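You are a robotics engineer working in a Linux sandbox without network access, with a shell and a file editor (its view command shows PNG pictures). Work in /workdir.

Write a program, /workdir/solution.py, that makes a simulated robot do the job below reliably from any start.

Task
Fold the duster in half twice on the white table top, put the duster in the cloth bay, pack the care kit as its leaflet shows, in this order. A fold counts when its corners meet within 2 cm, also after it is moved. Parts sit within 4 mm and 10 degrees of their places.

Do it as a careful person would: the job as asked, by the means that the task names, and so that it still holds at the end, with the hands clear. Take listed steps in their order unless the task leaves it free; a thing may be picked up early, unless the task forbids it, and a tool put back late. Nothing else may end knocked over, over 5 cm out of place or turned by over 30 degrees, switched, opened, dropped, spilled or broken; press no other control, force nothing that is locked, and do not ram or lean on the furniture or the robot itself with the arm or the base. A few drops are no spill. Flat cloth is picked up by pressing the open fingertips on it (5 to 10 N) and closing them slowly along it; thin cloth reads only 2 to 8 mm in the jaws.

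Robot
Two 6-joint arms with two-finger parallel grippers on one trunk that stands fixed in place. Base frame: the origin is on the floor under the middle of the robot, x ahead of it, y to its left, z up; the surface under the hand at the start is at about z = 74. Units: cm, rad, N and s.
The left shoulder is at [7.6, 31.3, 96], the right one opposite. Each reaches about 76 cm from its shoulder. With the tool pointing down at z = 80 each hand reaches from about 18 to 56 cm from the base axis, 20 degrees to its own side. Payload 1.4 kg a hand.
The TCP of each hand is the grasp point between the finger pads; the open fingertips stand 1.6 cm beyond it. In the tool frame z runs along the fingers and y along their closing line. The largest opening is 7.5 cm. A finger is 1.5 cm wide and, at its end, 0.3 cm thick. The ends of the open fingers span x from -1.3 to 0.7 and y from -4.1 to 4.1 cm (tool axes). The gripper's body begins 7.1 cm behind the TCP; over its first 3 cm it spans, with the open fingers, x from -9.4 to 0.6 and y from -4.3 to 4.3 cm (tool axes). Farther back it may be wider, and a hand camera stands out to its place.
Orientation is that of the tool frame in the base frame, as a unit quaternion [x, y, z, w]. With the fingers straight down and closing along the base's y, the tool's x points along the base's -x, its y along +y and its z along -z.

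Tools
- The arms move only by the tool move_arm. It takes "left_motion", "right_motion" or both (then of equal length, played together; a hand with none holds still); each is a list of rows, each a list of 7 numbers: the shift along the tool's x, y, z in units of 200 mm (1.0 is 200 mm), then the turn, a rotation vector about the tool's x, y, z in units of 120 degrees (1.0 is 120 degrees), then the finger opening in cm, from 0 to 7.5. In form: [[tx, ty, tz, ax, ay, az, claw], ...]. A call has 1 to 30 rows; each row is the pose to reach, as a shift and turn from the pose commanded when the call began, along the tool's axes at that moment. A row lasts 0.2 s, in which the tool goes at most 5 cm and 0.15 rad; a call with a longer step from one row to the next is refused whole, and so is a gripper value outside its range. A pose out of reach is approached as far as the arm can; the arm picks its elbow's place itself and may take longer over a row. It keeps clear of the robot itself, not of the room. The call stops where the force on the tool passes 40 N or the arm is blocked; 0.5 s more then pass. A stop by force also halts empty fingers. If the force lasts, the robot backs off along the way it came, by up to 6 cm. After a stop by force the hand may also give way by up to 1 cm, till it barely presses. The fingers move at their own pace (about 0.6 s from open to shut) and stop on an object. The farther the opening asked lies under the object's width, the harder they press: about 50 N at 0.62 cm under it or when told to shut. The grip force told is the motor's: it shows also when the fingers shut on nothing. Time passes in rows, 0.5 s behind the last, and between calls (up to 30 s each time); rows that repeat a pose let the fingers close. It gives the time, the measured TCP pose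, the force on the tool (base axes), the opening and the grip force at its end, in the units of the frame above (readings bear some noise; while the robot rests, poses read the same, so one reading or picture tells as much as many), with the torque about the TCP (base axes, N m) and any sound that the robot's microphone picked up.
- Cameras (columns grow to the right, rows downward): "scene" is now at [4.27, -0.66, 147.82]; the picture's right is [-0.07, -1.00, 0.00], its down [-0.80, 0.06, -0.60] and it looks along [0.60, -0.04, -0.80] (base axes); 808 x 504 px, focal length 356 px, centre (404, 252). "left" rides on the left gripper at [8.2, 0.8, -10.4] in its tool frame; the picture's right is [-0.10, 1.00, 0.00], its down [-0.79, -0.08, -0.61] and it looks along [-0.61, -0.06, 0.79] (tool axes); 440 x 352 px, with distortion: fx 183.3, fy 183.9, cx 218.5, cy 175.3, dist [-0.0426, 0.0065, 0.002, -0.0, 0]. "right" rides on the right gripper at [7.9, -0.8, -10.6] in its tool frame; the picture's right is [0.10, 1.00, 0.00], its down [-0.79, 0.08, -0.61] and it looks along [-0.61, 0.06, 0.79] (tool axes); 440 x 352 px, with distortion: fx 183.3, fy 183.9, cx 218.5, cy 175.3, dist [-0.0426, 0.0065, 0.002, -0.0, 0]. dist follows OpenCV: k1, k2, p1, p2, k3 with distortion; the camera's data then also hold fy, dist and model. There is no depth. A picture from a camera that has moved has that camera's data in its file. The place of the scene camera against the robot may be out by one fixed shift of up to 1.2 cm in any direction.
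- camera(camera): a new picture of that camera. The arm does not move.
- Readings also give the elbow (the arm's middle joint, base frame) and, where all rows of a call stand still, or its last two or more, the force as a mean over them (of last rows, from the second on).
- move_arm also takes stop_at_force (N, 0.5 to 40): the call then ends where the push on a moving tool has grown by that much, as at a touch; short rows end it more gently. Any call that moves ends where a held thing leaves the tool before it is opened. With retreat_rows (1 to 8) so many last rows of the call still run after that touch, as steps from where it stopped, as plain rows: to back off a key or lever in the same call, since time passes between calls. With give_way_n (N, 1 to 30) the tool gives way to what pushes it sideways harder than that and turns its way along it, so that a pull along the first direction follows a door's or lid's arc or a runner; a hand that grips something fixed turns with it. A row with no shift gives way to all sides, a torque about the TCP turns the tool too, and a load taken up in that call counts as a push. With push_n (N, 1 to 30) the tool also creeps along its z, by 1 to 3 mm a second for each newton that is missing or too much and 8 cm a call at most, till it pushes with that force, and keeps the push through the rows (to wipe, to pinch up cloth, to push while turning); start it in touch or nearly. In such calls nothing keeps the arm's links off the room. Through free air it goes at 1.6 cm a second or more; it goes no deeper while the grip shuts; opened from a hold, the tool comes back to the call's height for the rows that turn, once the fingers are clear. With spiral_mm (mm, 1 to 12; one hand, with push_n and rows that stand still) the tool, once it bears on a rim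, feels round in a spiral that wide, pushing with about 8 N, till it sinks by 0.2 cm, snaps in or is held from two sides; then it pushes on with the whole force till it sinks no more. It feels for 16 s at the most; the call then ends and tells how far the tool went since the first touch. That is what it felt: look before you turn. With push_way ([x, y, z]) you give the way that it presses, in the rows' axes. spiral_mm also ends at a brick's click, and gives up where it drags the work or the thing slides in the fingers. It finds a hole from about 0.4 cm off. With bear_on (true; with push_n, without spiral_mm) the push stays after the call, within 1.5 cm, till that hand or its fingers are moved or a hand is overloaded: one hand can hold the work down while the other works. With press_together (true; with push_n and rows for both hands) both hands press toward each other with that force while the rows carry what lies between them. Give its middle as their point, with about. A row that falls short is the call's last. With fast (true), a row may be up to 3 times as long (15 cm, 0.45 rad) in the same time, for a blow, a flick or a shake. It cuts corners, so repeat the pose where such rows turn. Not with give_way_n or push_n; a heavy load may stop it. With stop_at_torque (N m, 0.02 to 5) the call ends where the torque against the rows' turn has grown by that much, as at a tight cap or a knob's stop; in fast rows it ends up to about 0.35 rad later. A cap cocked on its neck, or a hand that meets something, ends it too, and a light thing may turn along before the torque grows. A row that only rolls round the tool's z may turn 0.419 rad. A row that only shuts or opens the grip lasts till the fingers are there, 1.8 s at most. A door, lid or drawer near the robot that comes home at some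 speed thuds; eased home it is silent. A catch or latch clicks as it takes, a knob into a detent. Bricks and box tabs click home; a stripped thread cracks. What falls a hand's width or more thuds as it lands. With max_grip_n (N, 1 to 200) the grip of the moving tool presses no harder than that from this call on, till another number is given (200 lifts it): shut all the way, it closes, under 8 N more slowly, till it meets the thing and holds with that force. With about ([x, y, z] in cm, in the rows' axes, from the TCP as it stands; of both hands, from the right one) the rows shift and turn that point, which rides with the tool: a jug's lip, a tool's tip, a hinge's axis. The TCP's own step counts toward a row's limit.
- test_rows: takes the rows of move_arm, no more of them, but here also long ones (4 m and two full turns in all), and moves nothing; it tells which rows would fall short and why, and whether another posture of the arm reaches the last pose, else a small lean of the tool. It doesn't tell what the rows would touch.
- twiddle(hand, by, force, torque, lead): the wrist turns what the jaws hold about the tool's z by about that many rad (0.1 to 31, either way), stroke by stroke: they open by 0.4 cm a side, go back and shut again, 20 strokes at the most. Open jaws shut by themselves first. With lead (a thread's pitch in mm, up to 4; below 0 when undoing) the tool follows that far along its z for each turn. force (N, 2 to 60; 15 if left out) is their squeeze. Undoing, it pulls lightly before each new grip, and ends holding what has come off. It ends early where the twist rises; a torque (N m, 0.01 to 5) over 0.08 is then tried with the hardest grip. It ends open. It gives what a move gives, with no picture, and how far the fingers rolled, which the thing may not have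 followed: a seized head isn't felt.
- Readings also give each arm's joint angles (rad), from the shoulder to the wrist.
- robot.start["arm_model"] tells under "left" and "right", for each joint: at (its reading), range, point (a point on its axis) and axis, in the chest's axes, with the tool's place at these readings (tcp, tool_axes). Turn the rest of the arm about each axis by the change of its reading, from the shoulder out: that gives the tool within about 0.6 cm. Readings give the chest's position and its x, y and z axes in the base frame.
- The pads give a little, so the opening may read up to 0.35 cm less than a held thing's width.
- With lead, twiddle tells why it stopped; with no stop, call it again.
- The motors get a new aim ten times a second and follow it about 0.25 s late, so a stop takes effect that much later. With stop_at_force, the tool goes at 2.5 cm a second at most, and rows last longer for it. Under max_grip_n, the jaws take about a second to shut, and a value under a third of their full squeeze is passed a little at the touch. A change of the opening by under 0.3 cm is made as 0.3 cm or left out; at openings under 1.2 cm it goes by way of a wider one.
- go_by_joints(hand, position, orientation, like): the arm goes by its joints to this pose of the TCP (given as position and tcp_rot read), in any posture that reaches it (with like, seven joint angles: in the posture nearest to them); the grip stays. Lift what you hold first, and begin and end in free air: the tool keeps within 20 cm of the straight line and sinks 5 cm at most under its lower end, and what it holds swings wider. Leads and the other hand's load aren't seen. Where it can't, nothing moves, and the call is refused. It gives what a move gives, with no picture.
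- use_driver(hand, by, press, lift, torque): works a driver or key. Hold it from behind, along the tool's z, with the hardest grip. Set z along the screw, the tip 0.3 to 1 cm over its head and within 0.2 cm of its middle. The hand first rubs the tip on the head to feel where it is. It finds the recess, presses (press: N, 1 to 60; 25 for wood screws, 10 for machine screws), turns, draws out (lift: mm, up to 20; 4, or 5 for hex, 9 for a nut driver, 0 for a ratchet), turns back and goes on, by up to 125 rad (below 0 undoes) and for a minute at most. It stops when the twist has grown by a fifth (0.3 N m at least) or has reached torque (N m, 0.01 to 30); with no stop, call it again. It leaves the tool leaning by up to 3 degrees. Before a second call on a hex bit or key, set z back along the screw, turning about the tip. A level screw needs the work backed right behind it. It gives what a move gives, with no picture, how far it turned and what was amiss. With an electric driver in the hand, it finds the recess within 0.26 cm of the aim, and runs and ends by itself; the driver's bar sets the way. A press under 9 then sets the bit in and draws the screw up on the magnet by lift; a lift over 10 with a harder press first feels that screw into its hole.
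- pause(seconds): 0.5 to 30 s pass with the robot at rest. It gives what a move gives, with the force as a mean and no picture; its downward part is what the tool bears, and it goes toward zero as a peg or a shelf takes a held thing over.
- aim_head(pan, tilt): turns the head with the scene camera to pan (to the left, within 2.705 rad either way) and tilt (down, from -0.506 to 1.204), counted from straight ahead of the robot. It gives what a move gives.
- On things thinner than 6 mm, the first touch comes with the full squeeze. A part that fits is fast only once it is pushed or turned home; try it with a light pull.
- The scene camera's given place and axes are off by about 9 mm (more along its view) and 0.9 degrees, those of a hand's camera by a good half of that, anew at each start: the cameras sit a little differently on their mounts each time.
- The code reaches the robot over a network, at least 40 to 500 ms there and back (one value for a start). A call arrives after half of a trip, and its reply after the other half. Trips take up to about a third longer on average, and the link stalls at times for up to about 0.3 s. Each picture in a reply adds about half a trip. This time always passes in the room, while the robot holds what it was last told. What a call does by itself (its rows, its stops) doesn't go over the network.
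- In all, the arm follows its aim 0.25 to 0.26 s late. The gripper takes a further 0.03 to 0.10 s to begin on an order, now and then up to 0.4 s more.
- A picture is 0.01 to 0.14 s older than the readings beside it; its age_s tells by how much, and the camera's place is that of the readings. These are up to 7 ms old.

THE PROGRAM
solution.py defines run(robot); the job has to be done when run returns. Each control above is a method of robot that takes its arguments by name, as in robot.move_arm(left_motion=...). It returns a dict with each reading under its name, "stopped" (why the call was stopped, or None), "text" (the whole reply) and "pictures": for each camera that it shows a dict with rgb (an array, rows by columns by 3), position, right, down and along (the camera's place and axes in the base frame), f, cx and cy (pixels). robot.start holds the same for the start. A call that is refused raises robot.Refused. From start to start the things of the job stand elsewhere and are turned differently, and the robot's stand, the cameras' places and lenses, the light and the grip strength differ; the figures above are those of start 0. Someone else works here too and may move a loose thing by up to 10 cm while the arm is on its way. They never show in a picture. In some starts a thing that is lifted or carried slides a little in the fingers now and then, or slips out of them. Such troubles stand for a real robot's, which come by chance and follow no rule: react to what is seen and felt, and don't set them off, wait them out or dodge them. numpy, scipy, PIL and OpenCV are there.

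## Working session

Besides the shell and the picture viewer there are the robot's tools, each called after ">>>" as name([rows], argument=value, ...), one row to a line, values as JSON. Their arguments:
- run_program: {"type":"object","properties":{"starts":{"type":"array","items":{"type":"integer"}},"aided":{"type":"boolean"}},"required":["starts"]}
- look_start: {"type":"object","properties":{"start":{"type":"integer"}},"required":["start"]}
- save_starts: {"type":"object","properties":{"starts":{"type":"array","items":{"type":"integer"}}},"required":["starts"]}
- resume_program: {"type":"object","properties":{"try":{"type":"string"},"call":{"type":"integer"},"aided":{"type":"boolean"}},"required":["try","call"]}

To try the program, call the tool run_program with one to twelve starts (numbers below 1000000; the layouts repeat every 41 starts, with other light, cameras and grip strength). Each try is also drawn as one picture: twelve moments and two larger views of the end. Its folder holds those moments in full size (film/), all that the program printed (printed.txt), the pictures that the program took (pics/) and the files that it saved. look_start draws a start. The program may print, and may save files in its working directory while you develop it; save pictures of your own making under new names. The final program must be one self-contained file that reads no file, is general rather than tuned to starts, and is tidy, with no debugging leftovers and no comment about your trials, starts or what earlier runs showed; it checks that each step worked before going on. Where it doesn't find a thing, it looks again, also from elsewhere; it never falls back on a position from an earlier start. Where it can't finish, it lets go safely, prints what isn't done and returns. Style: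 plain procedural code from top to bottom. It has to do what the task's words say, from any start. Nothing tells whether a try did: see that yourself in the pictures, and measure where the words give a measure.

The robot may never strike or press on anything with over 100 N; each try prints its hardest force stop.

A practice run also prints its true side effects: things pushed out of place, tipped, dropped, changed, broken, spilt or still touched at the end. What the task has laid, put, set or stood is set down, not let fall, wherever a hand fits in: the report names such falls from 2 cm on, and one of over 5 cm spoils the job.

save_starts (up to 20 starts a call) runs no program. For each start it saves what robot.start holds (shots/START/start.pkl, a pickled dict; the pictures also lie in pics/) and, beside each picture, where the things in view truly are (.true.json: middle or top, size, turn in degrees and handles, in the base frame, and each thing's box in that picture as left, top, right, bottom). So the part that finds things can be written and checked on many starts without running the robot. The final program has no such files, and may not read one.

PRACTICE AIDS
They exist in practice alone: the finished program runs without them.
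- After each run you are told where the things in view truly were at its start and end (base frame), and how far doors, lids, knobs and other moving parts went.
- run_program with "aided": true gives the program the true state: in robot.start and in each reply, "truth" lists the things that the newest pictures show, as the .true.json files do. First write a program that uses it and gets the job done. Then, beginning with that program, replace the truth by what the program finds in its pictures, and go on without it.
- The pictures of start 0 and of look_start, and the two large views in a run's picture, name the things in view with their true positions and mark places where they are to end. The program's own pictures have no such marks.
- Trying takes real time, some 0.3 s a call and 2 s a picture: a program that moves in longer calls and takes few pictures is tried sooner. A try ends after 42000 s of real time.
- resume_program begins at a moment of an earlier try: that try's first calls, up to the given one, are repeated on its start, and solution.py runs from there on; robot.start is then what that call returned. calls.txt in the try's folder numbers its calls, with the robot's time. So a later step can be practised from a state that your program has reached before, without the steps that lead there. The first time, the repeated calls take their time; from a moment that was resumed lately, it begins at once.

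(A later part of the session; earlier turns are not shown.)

```bash
cd /workdir; wc -l dev/*.py | tail -80; cat dev/mk.sh; cat dev/a_core.py
```

```text
   749 dev/e_cloth.py
   317 dev/e_cloth_old.py
   512 dev/e_cloth_v2.py
   431 dev/e_cloth_v3.py
   607 dev/e_cloth_v4.py
   726 dev/e_cloth_v5.py
   753 dev/e_cloth_v6.py
    48 dev/f1.py
    57 dev/f2.py
     9 dev/g0.py
    31 dev/g1.py
    23 dev/g2.py
    19 dev/g3.py
     7 dev/g4.py
    45 dev/g5.py
   133 dev/h0.py
    12 dev/h1.py
     8 dev/h2.py
     6 dev/h3.py
     5 dev/h4.py
    65 dev/i0.py
    20 dev/j0.py
     5 dev/j1.py
    42 dev/j2.py
    17 dev/j3.py
     9 dev/j4.py
    16 dev/j5.py
    38 dev/j6.py
    33 dev/j7.py
     4 dev/j8.py
    48 dev/j9.py
    29 dev/k1.py
    16 dev/k10.py
    26 dev/k11.py
    23 dev/k12.py
    75 dev/k2.py
    17 dev/k3.py
    15 dev/k4.py
    30 dev/k5.py
    36 dev/k6.py
    43 dev/k7.py
    30 dev/k8.py
    49 dev/k9.py
    13 dev/l0.py
    33 dev/l1.py
    11 dev/m16.py
    16 dev/mm.py
    15 dev/multi.py
    20 dev/p1.py
    18 dev/p10.py
    19 dev/p11.py
    44 dev/p2.py
    19 dev/p3.py
     9 dev/p4.py
    12 dev/p5.py
    20 dev/p6.py
    28 dev/p7.py
    12 dev/p8.py
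    14 dev/p9.py
    26 dev/q0.py
    14 dev/q1.py
    18 dev/q2.py
    14 dev/s2.py
    20 dev/s3.py
    19 dev/sel.py
    19 dev/show.py
    17 dev/st.py
    19 dev/t2.py
    70 dev/t3.py
    39 dev/t4.py
    20 dev/t5.py
    42 dev/t6.py
    23 dev/t7.py
    20 dev/t8.py
    13 dev/t9.py
     5 dev/t_ik.py
    21 dev/tops.py
    37 dev/vis0.py
     9 dev/zoom.py
  8696 total
#!/bin/bash
cd /workdir/dev; cat a_core.py b_cal.py c_see.py d_parts.py e_cloth.py dbg2.py dbg3.py "$@" > ../solution.py; python3 -m pyflakes ../solution.py 2>/dev/null | grep -v redefinition | head; python3 -c "import ast;ast.parse(open('../solution.py').read())"
"""Folds the duster twice, puts it in the cloth bay and packs the care kit."""
import math
import re

import cv2
import numpy as np
from scipy.optimize import linear_sum_assignment
from scipy.spatial import cKDTree
from scipy.spatial.transform import Rotation

# Lengths are in cm and angles in rad. Poses are (position, axes) in the base frame, corrected by the calibration.
TABLE_Z = 74.0
OPEN = 7.5
UP = np.array([0.0, 0.0, 1.0])
SIDE = {"left": 1.0, "right": -1.0}
TIP = np.array([0.0, 0.0, 1.6])
FINGERS_DOWN = np.diag([-1.0, 1.0, -1.0])

# The arms' build: a yaw joint on a column, three pitch joints, a side joint and a roll joint.
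# The columns stand on a plate, given by its front left top corner.
BASE = {"left": np.array([6.0, 30.0, 96.0]), "right": np.array([6.0, -30.0, 96.0])}
PLATE = np.array([16.3, 46.0, 86.0])
WRIST_IN_TOOL = np.array([-4.4, 0.0, -16.64])
UPPER, FORE, WRIST_LINK, SHOULDER_OUT, FORE_BEND = 26.4, 25.22, 7.39, 2.0, 0.2404
LOW = np.array([-2.58, -1.53, 0.55, -1.535, -1.535, -2.059])
HIGH = np.array([2.58, 2.05, 3.054, 1.535, 1.535, 2.059])

S = {}


class Failed(Exception):
    """A step could not be done."""


# ---------------------------------------------------------------- geometry

def rot(v):
    return cv2.Rodrigues(np.array(v, float))[0]


def rotvec(m):
    return Rotation.from_matrix(m).as_rotvec()


def norm(v):
    return float(np.linalg.norm(v))


def unit(v):
    v = np.asarray(v, float)
    return v / (np.linalg.norm(v, axis=-1, keepdims=True) + 1e-12)


def wrap(angle, period=2 * math.pi):
    return (angle + period / 2) % period - period / 2


def at(xy, z):
    return np.array([xy[0], xy[1], z], float)


def heading(angle):
    return np.array([math.cos(angle), math.sin(angle)])


def angle_of(v):
    return math.atan2(v[1], v[0])


def left_of(v):
    return np.array([-v[1], v[0]])


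def chain(a, b):
    return a[0] + a[1] @ b[0], a[1] @ b[1]


def inverse(a):
    return -a[1].T @ a[0], a[1].T


def raised(pose, height):
    return pose[0] + UP * height, pose[1]


def turned(pose, angle):
    return pose[0], pose[1] @ rot([0, 0, angle])


def nudged(pose, change):
    return pose[0] + change[:3], rot(change[3:6]) @ pose[1]


def robust_fit(errors, x, spread, scales):
    """Finds the x near zero (within about spread) that makes most of the errors small; scales narrow down."""
    x, spread = np.array(x, float), np.asarray(spread, float)
    for scale in scales:
        error = errors(x)
        slope = np.stack([(errors(x + 1e-5 * step) - error) / 1e-5 for step in np.eye(len(x))], 1)
        change = np.zeros(len(x))
        for _ in range(6):
            weighted = slope.T / (scale ** 2 + (error + slope @ change) ** 2)
            change = -np.linalg.solve(weighted @ slope + np.diag(spread ** -2), weighted @ error + x / spread ** 2)
        x += change
    return x


# ---------------------------------------------------------------- the arms' kinematics

def tool(yaw=0.0, pitch=0.0, roll=0.0):
    """Fingers down, then leaning towards the heading yaw by pitch; they close across that heading."""
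    return rot([0, 0, yaw]) @ rot([0, -pitch, 0]) @ rot([roll, 0, 0]) @ FINGERS_DOWN


def bearing(hand, p):
    return angle_of(np.asarray(p, float)[:2] - BASE[hand][:2])


def wrist_axes(angles):
    return rot([0, angles[0] - math.pi, 0]) @ rot([angles[1], 0, 0]) @ FINGERS_DOWN @ rot([0, 0, angles[2]])


def wrist_angles(hand, p, R):
    local = rot([0, 0, -bearing(hand, p + R @ WRIST_IN_TOOL)]) @ R
    z = local[:, 2]
    link = unit([z[0], 0, z[2]])
    x = np.array([link[2], 0, -link[0]])
    return np.array([math.atan2(link[0], link[2]) % (2 * math.pi), math.asin(np.clip(z[1], -1, 1)),
                     math.atan2(np.cross(x, local[:, 0]) @ z, x @ local[:, 0])])


def wrist_pose(hand, p, angles):
    local = wrist_axes(angles)
    across = -(local @ WRIST_IN_TOOL)[1] / max(norm((p - BASE[hand])[:2]), 1e-6)
    return rot([0, 0, bearing(hand, p) - math.asin(np.clip(across, -1, 1))]) @ local


def joints_for(hand, p, R):
    w = p + R @ WRIST_IN_TOOL - BASE[hand]
    aim, side, roll = wrist_angles(hand, p, R)
    out = norm(w[:2]) - WRIST_LINK * math.sin(aim) - SHOULDER_OUT
    high = w[2] - WRIST_LINK * math.cos(aim)
    bend = math.acos(np.clip((out ** 2 + high ** 2 - UPPER ** 2 - FORE ** 2) / (2 * UPPER * FORE), -1, 1))
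    shoulder = math.atan2(out, high) - math.atan2(FORE * math.sin(bend), UPPER + FORE * math.cos(bend))
    elbow = bend + FORE_BEND
    return np.array([angle_of(w), shoulder, elbow, wrap(aim - shoulder - elbow), side, roll])


def pose_for(hand, q):
    links = ((UPPER, q[1]), (FORE, q[1] + q[2] - FORE_BEND), (WRIST_LINK, q[1] + q[2] + q[3]))
    wrist = [SHOULDER_OUT + sum(size * math.sin(a) for size, a in links), 0,
             sum(size * math.cos(a) for size, a in links)]
    turn = rot([0, 0, q[0]])
    R = turn @ wrist_axes([q[1] + q[2] + q[3], q[4], q[5]])
    return BASE[hand] + turn @ wrist - R @ WRIST_IN_TOOL, R


def true_pose(hand, read):
    """Where the tool really is when the motors read this pose."""
    fix = S["fix"][hand]
    return chain(chain(fix["base"], pose_for(hand, joints_for(hand, *read) + fix["joints"])), fix["tool"])


def motor_joints(hand, p, R):
    fix = S["fix"][hand]
    return joints_for(hand, *chain(chain(inverse(fix["base"]), (p, R)), inverse(fix["tool"]))) - fix["joints"]


def margin(hand, p, R, joints=slice(6)):
    """How far the nearest joint is from its limit at this pose; below zero it is out of reach."""
    q = motor_joints(hand, p, R)
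    return float(np.minimum(q - LOW, HIGH - q)[joints].min())


# ---------------------------------------------------------------- moving

def note(reply):
    S["last"] = reply
    for hand in SIDE:
        S["read"][hand] = (np.array(reply[hand + "_position"], float),
                           Rotation.from_quat(reply[hand + "_tcp_rot"]).as_matrix())
        S["pose"][hand] = true_pose(hand, S["read"][hand])
    return reply


def resync(*hands):
    """Takes the pose that a hand has reached as the one commanded."""
    for hand in hands:
        S["sent"][hand], S["aim"][hand] = S["read"][hand], S["pose"][hand]


def gap(hand):
    return S["last"][hand + "_finger_gap"]


def row_of(step, opening):
    return [float(v) for v in (*step[0] / 20, *rotvec(step[1]) / math.radians(120), opening)]


def play(frames, **options):
    """Runs rows given as {hand: (position, axes, opening)}; tells whether all of them ran in full."""
    for first in range(0, len(frames), 30):
        chunk = frames[first:first + 30]
        motions, sent = {}, {}
        for hand in chunk[0]:
            motions[hand + "_motion"] = []
            for p, R, opening in (frame[hand] for frame in chunk):
                sent[hand] = pose_for(hand, motor_joints(hand, p, R))
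                motions[hand + "_motion"].append(row_of(chain(inverse(S["sent"][hand]), sent[hand]), opening))
        reply = note(S["robot"].move_arm(**motions, **options))
        whole = not reply["stopped"] and "hand out of reach" not in reply["text"]
        for hand, (p, R, opening) in chunk[-1].items():
            S["grip"][hand], S["sent"][hand], S["aim"][hand] = opening, sent[hand], (p, R)
            if not whole or "push_n" in options or norm(p - S["pose"][hand][0]) > 6:
                resync(hand)
        if not whole:
            print("   PLAY", reply["stopped"], [l for l in reply["text"].split("\n") if "out of reach" in l])  # DEV
            return False
    return True


def rows_through(frames, step=4.6):
    """Fills in rows between frames so that no hand passes the limits of a row."""
    last = {hand: S["aim"][hand] for hand in frames[0]}
    rows = []
    for frame in frames:
        turns = {hand: rotvec(last[hand][1].T @ frame[hand][1]) for hand in frame}
        count = max(1, *(math.ceil(max(norm(frame[hand][0] - last[hand][0]) / step, norm(turns[hand]) / 0.135))
                         for hand in frame))
        for share in np.arange(1, count + 1) / count:
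            rows.append({hand: (last[hand][0] + (p - last[hand][0]) * share,
                                last[hand][1] @ rot(turns[hand] * share), opening)
                         for hand, (p, _, opening) in frame.items()})
        last = {hand: frame[hand][:2] for hand in frame}
    return rows


def reachable_pose(hand, p, angles):
    """The pose with these wrist angles, the fingers leaning outwards as much as the reach needs."""
    for lean in np.arange(0, 1.5, 0.015):
        R = wrist_pose(hand, p, angles - [lean, 0, 0])
        if margin(hand, p, R, slice(1, 4)) > 0.04:
            return R
    return wrist_pose(hand, p, angles)


def frames_along(ways, step=4.0):
    """Frames that take each hand through its list of (position, axes); the hands pass their way points together."""
    last = {hand: (S["aim"][hand][0], wrist_angles(hand, *S["aim"][hand])) for hand in ways}
    frames = []
    for goals in zip(*ways.values()):
        goals = {hand: (p, wrist_angles(hand, p, R)) for hand, (p, R) in zip(ways, goals)}
        count = max(1, *(math.ceil(max(norm(p - last[hand][0]) / step, np.abs(a - last[hand][1]).max() / 0.115))
                         for hand, (p, a) in goals.items()))
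        for share in np.arange(1, count + 1) / count:
            frame = {}
            for hand, (p, angles) in goals.items():
                p0, angles0 = last[hand]
                between = p0 + (p - p0) * share
                frame[hand] = (between, reachable_pose(hand, between, angles0 + (angles - angles0) * share),
                               S["grip"][hand])
            frames.append(frame)
        last = goals
    return frames


def travel(ways, step=4.0, **options):
    return play(rows_through(frames_along(ways, step)), **options)


def accepted(ways):
    """Asks the robot whether the hands could take the last two poses of their ways without meeting the robot itself."""
    motions = {hand + "_motion": [row_of(chain(inverse(S["sent"][hand]), pose_for(hand, motor_joints(hand, *pose))),
                                         S["grip"][hand]) for pose in way] for hand, way in ways.items()}
    short = " ".join(re.findall(r"fall short: row ([\d, ]+)", S["robot"].test_rows(**motions)["text"]))
    return all(int(row) < len(way) - 1 for row in re.findall(r"\d+", short) for way in ways.values())


def has_room(hand, pose, spare=0.7):
    """Whether the hand keeps clear of the robot's own body at this pose, with some room to spare."""
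    p, R = pose
    return p[0] > 30 or p[2] > 98 and abs(p[1]) > 50 or accepted({hand: [(p + [10, 0, 8], R), (p + [0, 0, 3], R), (p - [spare, 0, 0], R)]})


def with_room(hand, pose):
    """The same pose, moved as far ahead as it takes to clear the robot's own body."""
    return next(moved for moved in ((pose[0] + [ahead, 0, 0], pose[1]) for ahead in range(0, 32, 2))
                if has_room(hand, moved))


def straight(hand, p, R=None, step=3.0, rest=0, **options):
    """Moves in a straight line without changing the lean for the sake of reach."""
    frame = {hand: (np.asarray(p, float), S["aim"][hand][1] if R is None else R, S["grip"][hand])}
    return play(rows_through([frame], step) + [frame] * rest, **options)


def set_grip(hands, openings, **options):
    return play([{hand: (*S["aim"][hand], opening) for hand in hands} for opening in openings], **options)


def park(*hands):
    """Lifts the hands and takes them to the sides, out of the scene camera's way."""
    ways = {}
    for hand in hands:
        p, R = S["aim"][hand]
        rest = (np.array([22.0, 52.0 * SIDE[hand], 100.0]), tool(0.9 * SIDE[hand], 0.1))
        if norm(p - rest[0]) > 3:
            up = with_room(hand, (at(p, max(p[2], 94.0)), R))
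            ways[hand] = [up, (np.array([max(up[0][0], 30.0), up[0][1], up[0][2]]), R) if abs(p[1]) < 44 else up, rest]
    if ways and not travel(ways):
        for hand, way in ways.items():
            if not travel({hand: [(S["aim"][hand][0] + [6, 0, 3], S["aim"][hand][1]), way[-1]]}):
                regain_posture(hand, way[-1])


def regain_posture(hand, pose):
    """Takes an arm that is stuck, as with its elbow bent the wrong way, to this pose by its joints."""
    q = motor_joints(hand, *pose)
    p, R = pose_for(hand, q)
    try:
        note(S["robot"].go_by_joints(hand=hand, position=p.tolist(), like=np.insert(q, 2, 0.0).tolist(),
                                     orientation=Rotation.from_matrix(R).as_quat().tolist()))
    except S["robot"].Refused as refusal:
        print("The arm cannot be moved by its joints:", refusal)
    resync(hand)


# ---------------------------------------------------------------- cameras

def camera_of(shot):
    axes = np.array([shot["right"], shot["down"], shot["along"]], float).T
    return {"pose": (np.array(shot["position"], float), Rotation.from_matrix(axes).as_matrix()),
            "f": np.array([shot["f"], shot.get("fy", shot["f"])], float),
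            "c": np.array([shot["cx"], shot["cy"]], float),
            "dist": np.array(shot.get("dist", np.zeros(5)), float), "rgb": np.asarray(shot["rgb"], np.uint8)}


def raw_picture(name):
    reply = S["robot"].camera(camera=name)
    S["truth"] = {t["name"]: t for t in reply.get("truth", [])}  # DEV
    return dict(camera_of(reply["pictures"][name]), name=name, gap=gap(name) if name in SIDE else None)


def calibrated(cam):
    """The same picture with the camera's true pose; of a hand's camera also with the tool's pose at that moment."""
    fix = S["fix"][cam["name"]]
    if cam["name"] == "scene":
        return dict(cam, pose=nudged(cam["pose"], fix))
    held_at = true_pose(cam["name"], chain(cam["pose"], inverse(fix["told mount"])))
    return dict(cam, pose=chain(held_at, fix["mount"]), tool=held_at)


def picture(name):
    return calibrated(raw_picture(name))


def distort(xy, k):
    x, y = xy[..., 0], xy[..., 1]
    r2 = np.minimum(x * x + y * y, 3.5)
    radial = 1 + r2 * (k[0] + r2 * (k[1] + r2 * k[4]))
    return np.stack([x * radial + 2 * k[2] * x * y + k[3] * (r2 + 2 * x * x),
                     y * radial + k[2] * (r2 + 2 * y * y) + 2 * k[3] * x * y], -1)


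def project(cam, points):
    q = (np.asarray(points, float) - cam["pose"][0]) @ cam["pose"][1]
    return distort(q[..., :2] / np.maximum(q[..., 2:], 0.01), cam["dist"]) * cam["f"] + cam["c"]


def sights(cam, pixels):
    """The unit rays through these pixels in the camera's own axes."""
    seen = (np.asarray(pixels, float) - cam["c"]) / cam["f"]
    xy = seen.copy()
    for _ in range(8):
        xy += seen - distort(xy, cam["dist"])
    return unit(np.concatenate([xy, np.ones_like(xy[..., :1])], -1))


def on_plane(cam, pixels, z):
    p, R = cam["pose"]
    rays = sights(cam, pixels) @ R.T
    return p + rays * ((z - p[2]) / np.minimum(rays[..., 2], -1e-3))[..., None]


def sample(image, pixels, outside=None):
    """The image's values at these pixels; beyond its border outside, or else the border's."""
    pixels = np.clip(pixels, -1e4, 1e4).astype(np.float32)
    flat = pixels.reshape(-1, 2)
    padded = np.zeros((-(-len(flat) // 256) * 256, 2), np.float32)
    padded[:len(flat)] = flat
    border = cv2.BORDER_REPLICATE if outside is None else cv2.BORDER_CONSTANT
    values = cv2.remap(image, padded.reshape(-1, 256, 2), None, cv2.INTER_LINEAR, borderMode=border,
                       borderValue=[outside or 0] * 4)
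    return values.reshape(-1, *image.shape[2:])[:len(flat)].reshape(pixels.shape[:-1] + image.shape[2:])
```

```bash
cd /workdir; sed -n 1,420p dev/e_cloth.py
```

```text
# ---------------------------------------------------------------- seeing the duster

CLOTH = 28.8
CLOTH_Z = TABLE_Z + 0.15
SPACING = 0.25


def cloth_mask(view, pale=False):
    """Which pixels show the orange duster. Seen at a flat angle it is pale; against the caddy's card it must not be."""
    view = leaving_out(view, [placed(PARTS[name]["edges"][0], pose) for name, pose in S["parts"].items()])
    caddy = np.vstack([placed(CADDY["edges"][0] * [1, 1, up], S["caddy"]) for up in (0, 1)])
    off_caddy = leaving_out(view, [caddy])["free"] > 0
    red, yellow, _ = np.moveaxis(cv2.GaussianBlur(view["tones"], (0, 0), 0.6), -1, 0)
    core = (red > 0.26) & (red < 0.72) & (yellow > np.where(off_caddy, 0.3 if pale else 0.52, 0.6))
    core = cv2.dilate(cv2.morphologyEx(np.uint8(core), cv2.MORPH_OPEN, np.ones((2, 2))), np.ones((5, 5)))
    return core * (red + yellow > np.where(off_caddy, 0.45 if pale else 0.55, 0.9)) * view["free"]


def cloth_outline(view, middle, reach, z=CLOTH_Z):
    """The duster's outline on the level z within reach of middle, anticlockwise in even steps; or None."""
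    steps = np.arange(-reach, reach, 0.125)
    places = np.stack(np.broadcast_arrays(middle[0] + steps, middle[1] + steps[:, None], z), -1)
    on_table = (np.abs(places[..., :2] - S["table"]) < TABLE_HALF + 2).all(-1)
    covered = sample(np.float32(cloth_mask(view)), project(view, places), 0) * on_table
    contours = cv2.findContours(np.uint8(cv2.GaussianBlur(covered, (0, 0), 1.0) > 0.45), cv2.RETR_EXTERNAL,
                                cv2.CHAIN_APPROX_NONE)[0]
    largest = max(contours, key=cv2.contourArea, default=None)
    if largest is None or cv2.contourArea(largest) < 12 * 64:
        return None
    points = places[largest[:, 0, 1], largest[:, 0, 0], :2]
    points = points if cv2.contourArea(largest, oriented=True) > 0 else points[::-1]
    points = sum(np.roll(points, shift, 0) for shift in (-1, 0, 1)) / 3
    way = np.append(0, np.cumsum(np.linalg.norm(np.diff(points, axis=0), axis=1)))
    return np.stack([np.interp(np.arange(0, way[-1], SPACING), way, column) for column in points.T], 1)


def area_of(outline):
    return cv2.contourArea(np.float32(outline))


def see_cloth(tag=""):
    """The duster's outline from the head; if it does not show there, from the hands that are free."""
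    view = look("scene")
    outline = cloth_outline(view, S["zone"] + [14, 0], 45)
    top(tag, view, outline)  # DEV
    for hand in SIDE:
        if outline is None and not any(map(has_cloth, SIDE)):
            views = overviews(at(S["zone"] + [8, 20 * SIDE[hand]], TABLE_Z), hand)
            outlines = [cloth_outline(view, S["zone"] + [14, 0], 45) for view in views]
            outline = max((one for one in outlines if one is not None), key=area_of, default=None)
    if outline is None:
        raise Failed("the duster is not to be found")
    return outline


def line_of(points):
    """The line through these points: a point on it, its direction, and their mean distance from it."""
    _, sizes, axes = np.linalg.svd(points - points.mean(0), full_matrices=False)
    return points.mean(0), axes[0] * np.sign(axes[0] @ (points[-1] - points[0])), sizes[1] / math.sqrt(len(points))


def leg_of(outline, corner, way, first, last):
    """The outline between two distances from a corner, anticlockwise (way 1) or clockwise."""
    return outline[(corner["index"] + int(way) * np.arange(round(first / SPACING), round(last / SPACING))) % len(outline)]


def corner_at(outline, index, first, last):
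    """The corner at this point of the outline, judged by its legs between two distances from there: its tip, the way
    into the cloth, and a flaw below 1 if it is square. Legs that begin farther off pass over a dog-ear."""
    corner = {"index": index, "tip": outline[index], "legs": last}
    (a, along_a, rough_a), (b, along_b, rough_b) = (line_of(leg_of(outline, corner, way, first, last)) for way in (1, -1))
    angle = wrap(angle_of(along_b) - angle_of(along_a))
    corner["inward"] = heading(angle_of(along_a) + angle % (2 * math.pi) / 2)
    if not 0.6 < angle < 2.5:
        return dict(corner, flaw=9.0)
    crossing = a + along_a * np.linalg.solve(np.column_stack([along_a, -along_b]), b - a)[0]
    blunt = max(0.0, norm(crossing - corner["tip"]) - first + 0.55)
    flaw = norm([(angle - math.pi / 2) / 0.5, max(rough_a, rough_b) / 0.25, blunt / 0.9, 0.6 * (first > 1)])
    return dict(corner, tip=corner["tip"] + (crossing - corner["tip"]) * (flaw < 1) * (1.0 if first > 1 else 0.5), flaw=flaw)


def corners_of(outline):
    """The corners at all points where the outline sticks out."""
    ahead, behind = np.roll(outline, -8, 0) - outline, outline - np.roll(outline, 8, 0)
    bend = np.arctan2(behind[:, 0] * ahead[:, 1] - behind[:, 1] * ahead[:, 0], (ahead * behind).sum(1))
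    sharpest = np.max([np.roll(bend, shift) for shift in range(-7, 8)], 0)
    return [min(corner_at(outline, i, 0.75, 4.75), corner_at(outline, i, 2.75, 7.0), key=lambda corner: corner["flaw"])
            for i in np.nonzero((bend == sharpest) & (bend > 0.6))[0]]


def corner_in(view, corner, reach, z=CLOTH_Z):
    """Fits a right angle to the duster in a close picture, within reach of this corner. Gives it, or None."""
    legs = corner.get("legs", 4.75)
    steps = np.arange(-reach - legs - 1.5, reach + legs + 1.5, 0.1)
    pixels = project(view, np.stack(np.broadcast_arrays(corner["tip"][0] + steps, corner["tip"][1] + steps[:, None], z), -1))
    free = sample(view["free"], pixels, 0)
    inside = cv2.GaussianBlur((2 * sample(np.float32(cloth_mask(view, True)), pixels, 0) - 1) * free, (0, 0), 2.0)
    shifts, best = grid((-reach, -reach), (reach, reach), 0.1), (0.55, None)
    lengths, depths = np.repeat(np.linspace(0.18, 0.95, 13) * legs, 6), np.tile(np.linspace(-0.75, 0.75, 6), 13)
    for turn in np.linspace(-8, 8, 13) / legs ** 2:
        a, b = (heading(angle_of(corner["inward"]) + turn + side * math.pi / 4) for side in (1, -1))
        probes = np.vstack([np.outer(lengths, a) + np.outer(depths, b), np.outer(lengths, b) + np.outer(depths, a)])
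        scores = (sample(inside, (shifts[:, None] + probes - steps[0]) / 0.1) * np.tile(np.sign(depths), 2)).mean(1)
        scores -= 0.02 * np.linalg.norm(shifts, axis=1) + 0.05 * abs(turn)
        if scores.max() > best[0]:
            best = (scores.max(), dict(corner, tip=corner["tip"] + shifts[scores.argmax()], inward=unit(a + b)))
    found = best[1] or corner  # DEV
    keep(view, view["name"] + "_corner", [at(found["tip"] + 3 * k * heading(angle_of(found["inward"]) + s * math.pi / 4), z) for k in (0, 1) for s in (1, -1)])  # DEV
    print("corner", view["name"], "%.2f" % best[0], corner["tip"], found["tip"] - corner["tip"], "%.2f" % wrap(angle_of(found["inward"]) - angle_of(corner["inward"])), near_corner(found["tip"]))  # DEV
    return best[1]


def rectangle_of(outline):
    """The rectangle round an outline: its middle, the side's direction nearest to the left, the sizes along and across."""
    middle, sizes, angle = cv2.minAreaRect(np.float32(outline))
    along = heading(wrap(math.radians(angle) - math.pi / 2, math.pi / 2) + math.pi / 2)
    swapped = int(abs(along @ heading(math.radians(angle))) < 0.5)
    return np.array(middle), along, sizes[swapped], sizes[1 - swapped]


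# ---------------------------------------------------------------- holding the duster

# A scoop has one fingertip on the table this far outside an edge and the other on the cloth this far inside.
OUTSIDE, DEPTH = 1.2, 4.0
# The hands face each other over the edge that they hold, this far in from its corners.
FROM_CORNER, FACING_PITCH = 2.1, 0.2
FROM_EDGE, GATHER = 1.8, 4.8
# Held by a hem, the duster hangs this long. One layer reads less than TWO_LAYERS between the fingers.
HANGS, HALF_HANGS, TWO_LAYERS = 25.8, 12.9, 0.26
STRIP_HEADING = 0.44
# Across the strip the hands lean apart farther. Laying an end down, the fingers trail, and stop short of its place.
CLOSE_PITCH, TRAIL, HELD, STROKE = 0.62, 0.65, 2.6, 0.75


class LostHold(Exception):
    """The duster is not in the fingers as it should be."""


def has_cloth(hand):
    return S["grip"][hand] == 0 and gap(hand) > 0.07


def tip_of(hand):
    return placed(TIP, S["pose"][hand])


def holding(hand, spot, height, R, towards=None):
    """The pose with the fingertips at this height over spot, leaning outwards as far as the reach needs."""
    tip = at(spot, TABLE_Z + height)
    axis = at(left_of(heading(bearing(hand, spot)) if towards is None else towards), 0)
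    for lean in np.arange(0, 1.2, 0.025):
        leant = rot(-lean * axis) @ R
        if margin(hand, tip - leant @ TIP, leant, slice(1, 4)) > 0.1:
            break
    return tip - leant @ TIP, leant


def in_caddy_frame(spots):
    return (spots - S["caddy"][0][:2]) @ S["caddy"][1][:2, :2]


def level_at(spot):
    """How high over the table the duster rests at this spot."""
    x, y = in_caddy_frame(spot)
    if abs(x) > CADDY_HALF[0] or abs(y) > CADDY_HALF[1]:
        return 0.0
    return FLOOR_Z if x > BAY_X - BAY_HALF else FOAM_Z


def cloth_obstacles():
    """What a hand has to keep off when it reaches for the duster, which may lie on the caddy or in its bay."""
    things = obstacles(("duster", "caddy", "bay"))
    pieces = [(-11, 0, 6.35, 11, FOAM_Z - 0.6)] + [(BAY_X + 10.8 * x, 10.8 * y, 0.5 + 10.5 * abs(y), 0.5 + 10.5 * abs(x), RIM_Z)
                                                   for x, y in ((1, 0), (-1, 0), (0, 1), (0, -1))]
    for k, (x, y, half_x, half_y, height) in enumerate(pieces):
        things[k] = (chain(S["caddy"], (np.array([x, y, 0]), np.eye(3))), np.array([half_x, half_y, height]), False)
    return things


def pinching(hand, spot, yaws, pitch):
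    """The first pose with both fingertips on spot, closing across one of yaws and clear of everything; or None."""
    things = cloth_obstacles()
    for yaw in yaws:
        for lean in sorted(np.arange(-0.5, 0.75, 0.1), key=lambda lean: abs(lean - pitch - 0.01)):
            R = tool(yaw, lean)
            pose = (at(spot, TABLE_Z + level_at(spot) + 0.7 * abs(math.sin(lean))) - R @ TIP, R)
            if min(margin(hand, *raised(pose, up)) for up in (0, 5)) > 0.08 and \
                    clearance(placed(hand_points(5.5), raised(pose, 0.3)), things) > 0.6 and has_room(hand, pose):
                return pose
    return None


def hold_at(hand, spot, yaws, pitch, corner=None, inward=(0.0, 0.0)):
    """A plan for a pinch, or None if the hand cannot get there. The hand's camera will aim it by the corner, and the
    finger on the inward side will keep its place."""
    pose = pinching(hand, spot, yaws, pitch)
    return pose and {"pose": pose, "spot": spot, "yaws": np.array(yaws), "pitch": pitch, "corner": corner,
                     "inward": np.array(inward)}


def corner_hold(hand, corner, way, pitch, top_only=False, depth=DEPTH):
    """The plan for scooping up the edge that leaves a corner anticlockwise (way 1) or clockwise; or only its top layer."""
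    along, inward = (heading(angle_of(corner["inward"]) + turn * way) for turn in (-math.pi / 4, math.pi / 4))
    spot = corner["tip"] + along * FROM_CORNER + inward * (3.1 if top_only else (depth - OUTSIDE) / 2)
    return hold_at(hand, spot, angle_of(along) + np.array([0, 0.25, -0.25]), pitch, corner, inward * (not top_only))


def fit_together(holds):
    """Whether both hands can take their holds, and the poses a little higher, without meeting each other."""
    if not all(holds.values()):
        return False
    poses = {hand: holds[hand]["pose"] for hand in SIDE}
    clouds = [placed(hand_points(5.5), pose) for pose in poses.values()]
    nearer = 0.5 * unit(poses["right"][0] - poses["left"][0])
    ways = {hand: [(poses[hand][0] + nearer * side * inward + UP * up, poses[hand][1])
                   for inward, up in ((-20, 6), (1, 4), (1, 0.5))] for hand, side in SIDE.items()}
    return cKDTree(clouds[0]).query(clouds[1])[0].min() > 2.5 and accepted(ways)


def press(frames, force):
    """Runs the rows with the fingertips pressed on what lies under them."""
    down = np.mean([R.T @ -UP for _, R, _ in frames[0].values()], 0)
    return play(frames, push_n=force, push_way=[float(v) for v in unit(down)])


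def bear_evenly(poses, opening, force):
    """Presses the open fingertips down at these poses and rolls the hands till both tips bear alike. A pressed arm
    gives outwards and along its fingers, so it is drawn back by as much."""
    shifts = {hand: 0.018 * (BASE[hand] - p)[:2] - 1.3 * R[:2, 2] for hand, (p, R) in poses.items()}
    turns = {hand: at(0.025 * left_of(heading(bearing(hand, p))), 0) for hand, (p, R) in poses.items()}
    gains, levers = {hand: 0.02 for hand in poses}, {hand: 0.0 for hand in poses}
    for rows in (7, 3, 3, 3, 3, 3):
        press([{hand: (S["aim"][hand][0] + at(shifts[hand] * share, -0.04 * (k + 1)),
                       rot(turns[hand] * share) @ S["aim"][hand][1], opening) for hand in poses}
               for k, share in enumerate(np.linspace(0, 1, rows) if rows > 3 else np.ones(rows))], force)
        bearing_well = []
        for hand, pose in poses.items():
            axis = unit(np.cross(pose[1][:, 1], UP))
            twist, load = axis @ S["last"][hand + "_wrist_torque"], S["last"][hand + "_ft_force"][2]
            lever = np.clip(100 * twist / max(load, 3.0) / (opening / 2), -1, 1)
            gains[hand] *= 0.55 if lever * levers[hand] < -0.1 else 1.0
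            shifts[hand], turns[hand] = 0.5 * (placed(TIP, pose) - tip_of(hand))[:2], gains[hand] * lever * axis
            levers[hand] = lever
            bearing_well.append(abs(lever) < 0.45 and load > 0.7 * force)
            print("   bear", hand, "%.2f" % lever, load, -2 * shifts[hand])  # DEV
        if all(bearing_well):
            return


def pinch(holds, opening, force):
    """Pinches up the cloth as planned and lifts it a little."""
    poses = {hand: hold["pose"] for hand, hold in holds.items()}
    play(rows_through([{hand: (*raised(pose, up), opening) for hand, pose in poses.items()} for up in (3.0, 1.2, 0.8)], 3.0))
    behind = {hand: np.clip(S["aim"][hand][0] - S["pose"][hand][0], -0.8, 0.8) for hand in poses}
    play([{hand: (p + behind[hand] * [1, 1, 0.5] + UP * 0.5, R, opening) for hand, (p, R) in poses.items()}] * 2)
    bear_evenly(poses, opening, force)
    down = {hand: tip_of(hand) - placed(TIP, pose) for hand, pose in poses.items()}  # DEV
    for _ in range(3):
        opening = min(opening, max(map(gap, poses)))
        openings = [opening] + list(np.arange(opening - 0.4, 0.5, -0.4)) + [0] * 2
        frames = [{} for _ in openings]
        for hand in poses:
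            p, R = S["aim"][hand]
            for k, now in enumerate(openings):
                frames[k][hand] = (p + at(holds[hand]["inward"] * (opening - now) / 2, -0.04 * (k + 1)), R, float(now))
        if press(frames, force):
            break
    S["grip"].update({hand: 0 for hand in poses})
    got = {hand: tip_of(hand) - placed(TIP, pose) for hand, pose in poses.items()}  # DEV
    play(rows_through([{hand: (*raised(S["aim"][hand], 4.0), 0) for hand in poses}] * 2, 2.0))
    resync(*poses)
    for hand in poses: print("   pinch", hand, placed(TIP, poses[hand])[:2], "down", down[hand], "got", got[hand], "gap", gap(hand), near_corner(tip_of(hand)[:2]))  # DEV


def aimed(hand, hold, z, exact):
    """The same plan after a look with the hand's camera; None if the duster is no longer there, or its corner is
    not found and the aim has to be exact."""
    view, corner, spot = look(hand), hold["corner"], hold["spot"]
    seen = corner and corner_in(view, corner, 2.5, z + level_at(spot))
    if seen is None:
        pixels = project(view, np.column_stack([grid(spot - 3.5, spot + 3.5, 0.5), np.full(225, z + level_at(spot))]))
        covered = sample(np.float32(cloth_mask(view, True)), pixels, 0).sum()
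        return hold if covered >= 0.15 * sample(view["free"], pixels, 0).sum() and not exact else None
    turn = wrap(angle_of(seen["inward"]) - angle_of(corner["inward"])) * (norm(spot - corner["tip"]) < 6)
    R = rot([0, 0, turn])[:2, :2]
    return hold_at(hand, seen["tip"] + R @ (spot - corner["tip"]), hold["yaws"] + turn, hold["pitch"], seen, R @ hold["inward"])


def hovering(hold):
    """The pose over a hold from which the hand's camera also sees its corner."""
    p, R = hold["pose"]
    return p + at(0.3 * (hold["corner"]["tip"] - hold["spot"]) if hold["corner"] else (0, 0), 5.0), R


def take_up(holds, opening=DEPTH + OUTSIDE, z=CLOTH_Z, force=6, exact=False):
    """The hands go to their holds and pinch up the duster; one that gets nothing tries again. Gives the holds taken."""
    S["grip"].update({hand: opening for hand in holds})
    ways = {hand: way_over(hand, hovering(hold)) for hand, hold in holds.items()}
    if not travel({hand: way[:1] * (max(map(len, ways.values())) - len(way)) + way for hand, way in ways.items()}):
        raise LostHold
    hands = list(holds)
    for _ in range(3):
        holds = dict(holds, **{hand: aimed(hand, holds[hand], z, exact) for hand in hands})
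        if not all(holds.values()):
            break
        pinch({hand: holds[hand] for hand in hands}, opening, force)
        hands = [hand for hand in holds if not has_cloth(hand)]
        if not hands:
            return holds
        opening += 0.6 * (not exact)
        play(rows_through([{hand: (*hovering(holds[hand]), opening) for hand in hands}] * 3))
    raise LostHold


def carry_cloth(ways, step=3.0):
    """Takes the hands that hold the duster along their ways."""
    whole = travel(ways, step)
    if not whole and all(map(has_cloth, ways)):
        travel({hand: way[-1:] for hand, way in ways.items()}, step)
    if not all(map(has_cloth, ways)):
        raise LostHold


def abreast(stations, span):
    """The ways of both hands, facing each other, through stations (x from the zone's near end, height)."""
    pitch = max(FACING_PITCH, 1.05 - 0.045 * span)
    return {hand: [holding(hand, S["zone"] + [x, side * span / 2], height, tool(-side * math.pi / 2, pitch), heading(0))
                   for x, height in stations] for hand, side in SIDE.items()}


def let_go(*hands, wide=3.0):
    """Opens the fingers close over the table and lifts them off the cloth."""
    play([{hand: (*raised(S["aim"][hand], 0.05 * k), wide * min(k, 5) / 5) for hand in hands} for k in range(1, 7)])
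    travel({hand: [raised(S["aim"][hand], 7.0)] for hand in hands}, step=2.5)


def withdraw():
    """Takes both hands up and apart, then out of the head's view."""
    travel({hand: [(S["aim"][hand][0] + [max(0.0, 28 - S["aim"][hand][0][0]), 8 * side, 7], S["aim"][hand][1])]
            for hand, side in SIDE.items() if abs(S["aim"][hand][0][1]) < 40} or {"left": [S["aim"]["left"]]})
    park("left", "right")


def lay_aside():
    """After a mishap: lays down in the zone what a hand still holds, and takes the hands away."""
    resync(*SIDE)
    holders = [hand for hand in SIDE if has_cloth(hand)]
    if len(holders) == 2:
        travel(abreast([(2, 20), (20, 2)], max(13.0, norm(tip_of("left") - tip_of("right")) - 1)))
    for hand in SIDE:
        if hand not in holders:
            S["grip"][hand] = 3.0
            if S["aim"][hand][0][2] < 97 or abs(S["aim"][hand][0][1]) < 40:
                straight(hand, S["aim"][hand][0] + [0, 6 * SIDE[hand], 6])
            park(hand)
    if len(holders) == 1 and tip_of(holders[0])[2] > TABLE_Z + 8:
        travel({holders[0]: trailing_way(holders[0])})
    if holders:
        let_go(*holders)
    withdraw()


# ---------------------------------------------------------------- spreading the duster

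def trailing_way(hand):
    """A way that lifts the duster off the table and draws it across the zone, so that its farthest corner trails."""
    side, here = SIDE[hand], tip_of(hand)[:2]
    first, last = S["zone"] + [7, -16 * side], S["zone"] + [14, 18 * side]
    way = [(here, 8 + 2 * level_at(here)), (0.6 * here + 0.4 * (S["zone"] + [12, 0]), 28), (first + [2, 6 * side], 39), (first, 39),
           (0.9 * first + 0.1 * last, 34), (0.1 * first + 0.9 * last, 4), (last, 2)]
    return [holding(hand, spot, height, tool(-0.7 * side, 0.3)) for spot, height in way]


def between_hands():
    return (tip_of("left") - tip_of("right"))[:2]


def lay_out(span, length):
    """Lifts the duster by both hands and lays it down going away from the robot, so that its lower end trails."""
    here = (tip_of("left") + tip_of("right"))[0] / 2 - S["zone"][0]
    carry_cloth(abreast([(0.7 * here - 1, 14), (0.1 * here - 3, HANGS + 4), (-4, HANGS + 4)], span))
    while span - norm(between_hands()) < 1.2 and span < 40 and not length:
        span += 2.5
        carry_cloth(abreast([(-4, HANGS + 4)], span))
    if not length:
        span = norm(between_hands())
        length = HANGS - 6 * (span > 31)
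    print("taut at", round(norm(between_hands()), 1), gap("left"), gap("right"), tr())  # DEV
    carry_cloth(abreast([(-4, length + 1.5), (-2, length - 1), (length + 1.5, 2.2)], span))
    let_go("left", "right")
    S["trailing"] = S["zone"]


def openness(outline):
    return area_of(outline) / CLOTH ** 2


def near_edge(outline):
    """The square corners, by hand, at both ends of a whole edge that faces the robot; or None."""
    square = sorted((corner for corner in corners_of(outline) if corner["flaw"] < 1.1), key=lambda corner: corner["flaw"])
    for left, right in ((a, b) for a in square for b in square):
        between, along = left["tip"] - right["tip"], (right["index"] - left["index"]) % len(outline) * SPACING
        if unit(between)[1] > 0.65 and 20 < along < 33: print("   pair %.1f %.1f %.2f" % (norm(between), along, line_of(leg_of(outline, left, 1, 2, along - 2))[2]), round(left["flaw"], 1), round(right["flaw"], 1))  # DEV
        if unit(between)[1] > 0.65 and CLOTH - 1.5 < norm(between) < CLOTH + 1.2 and 24 < along < norm(between) + 1.5 \
                and openness(outline) > 0.45:
            return {"left": left, "right": right}
    return None


def lay_flat(corners, top_only):
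    """Hangs the duster by the corners of an edge and lays it out. Tells whether the hands could reach them."""
    holds = {hand: corner_hold(hand, corner, SIDE[hand], FACING_PITCH, top_only) for hand, corner in corners.items()}
    if not fit_together(holds):
        return False
    take_up(holds)
    lay_out(CLOTH - 2 * FROM_CORNER - 0.3, HANGS)
    return True
```

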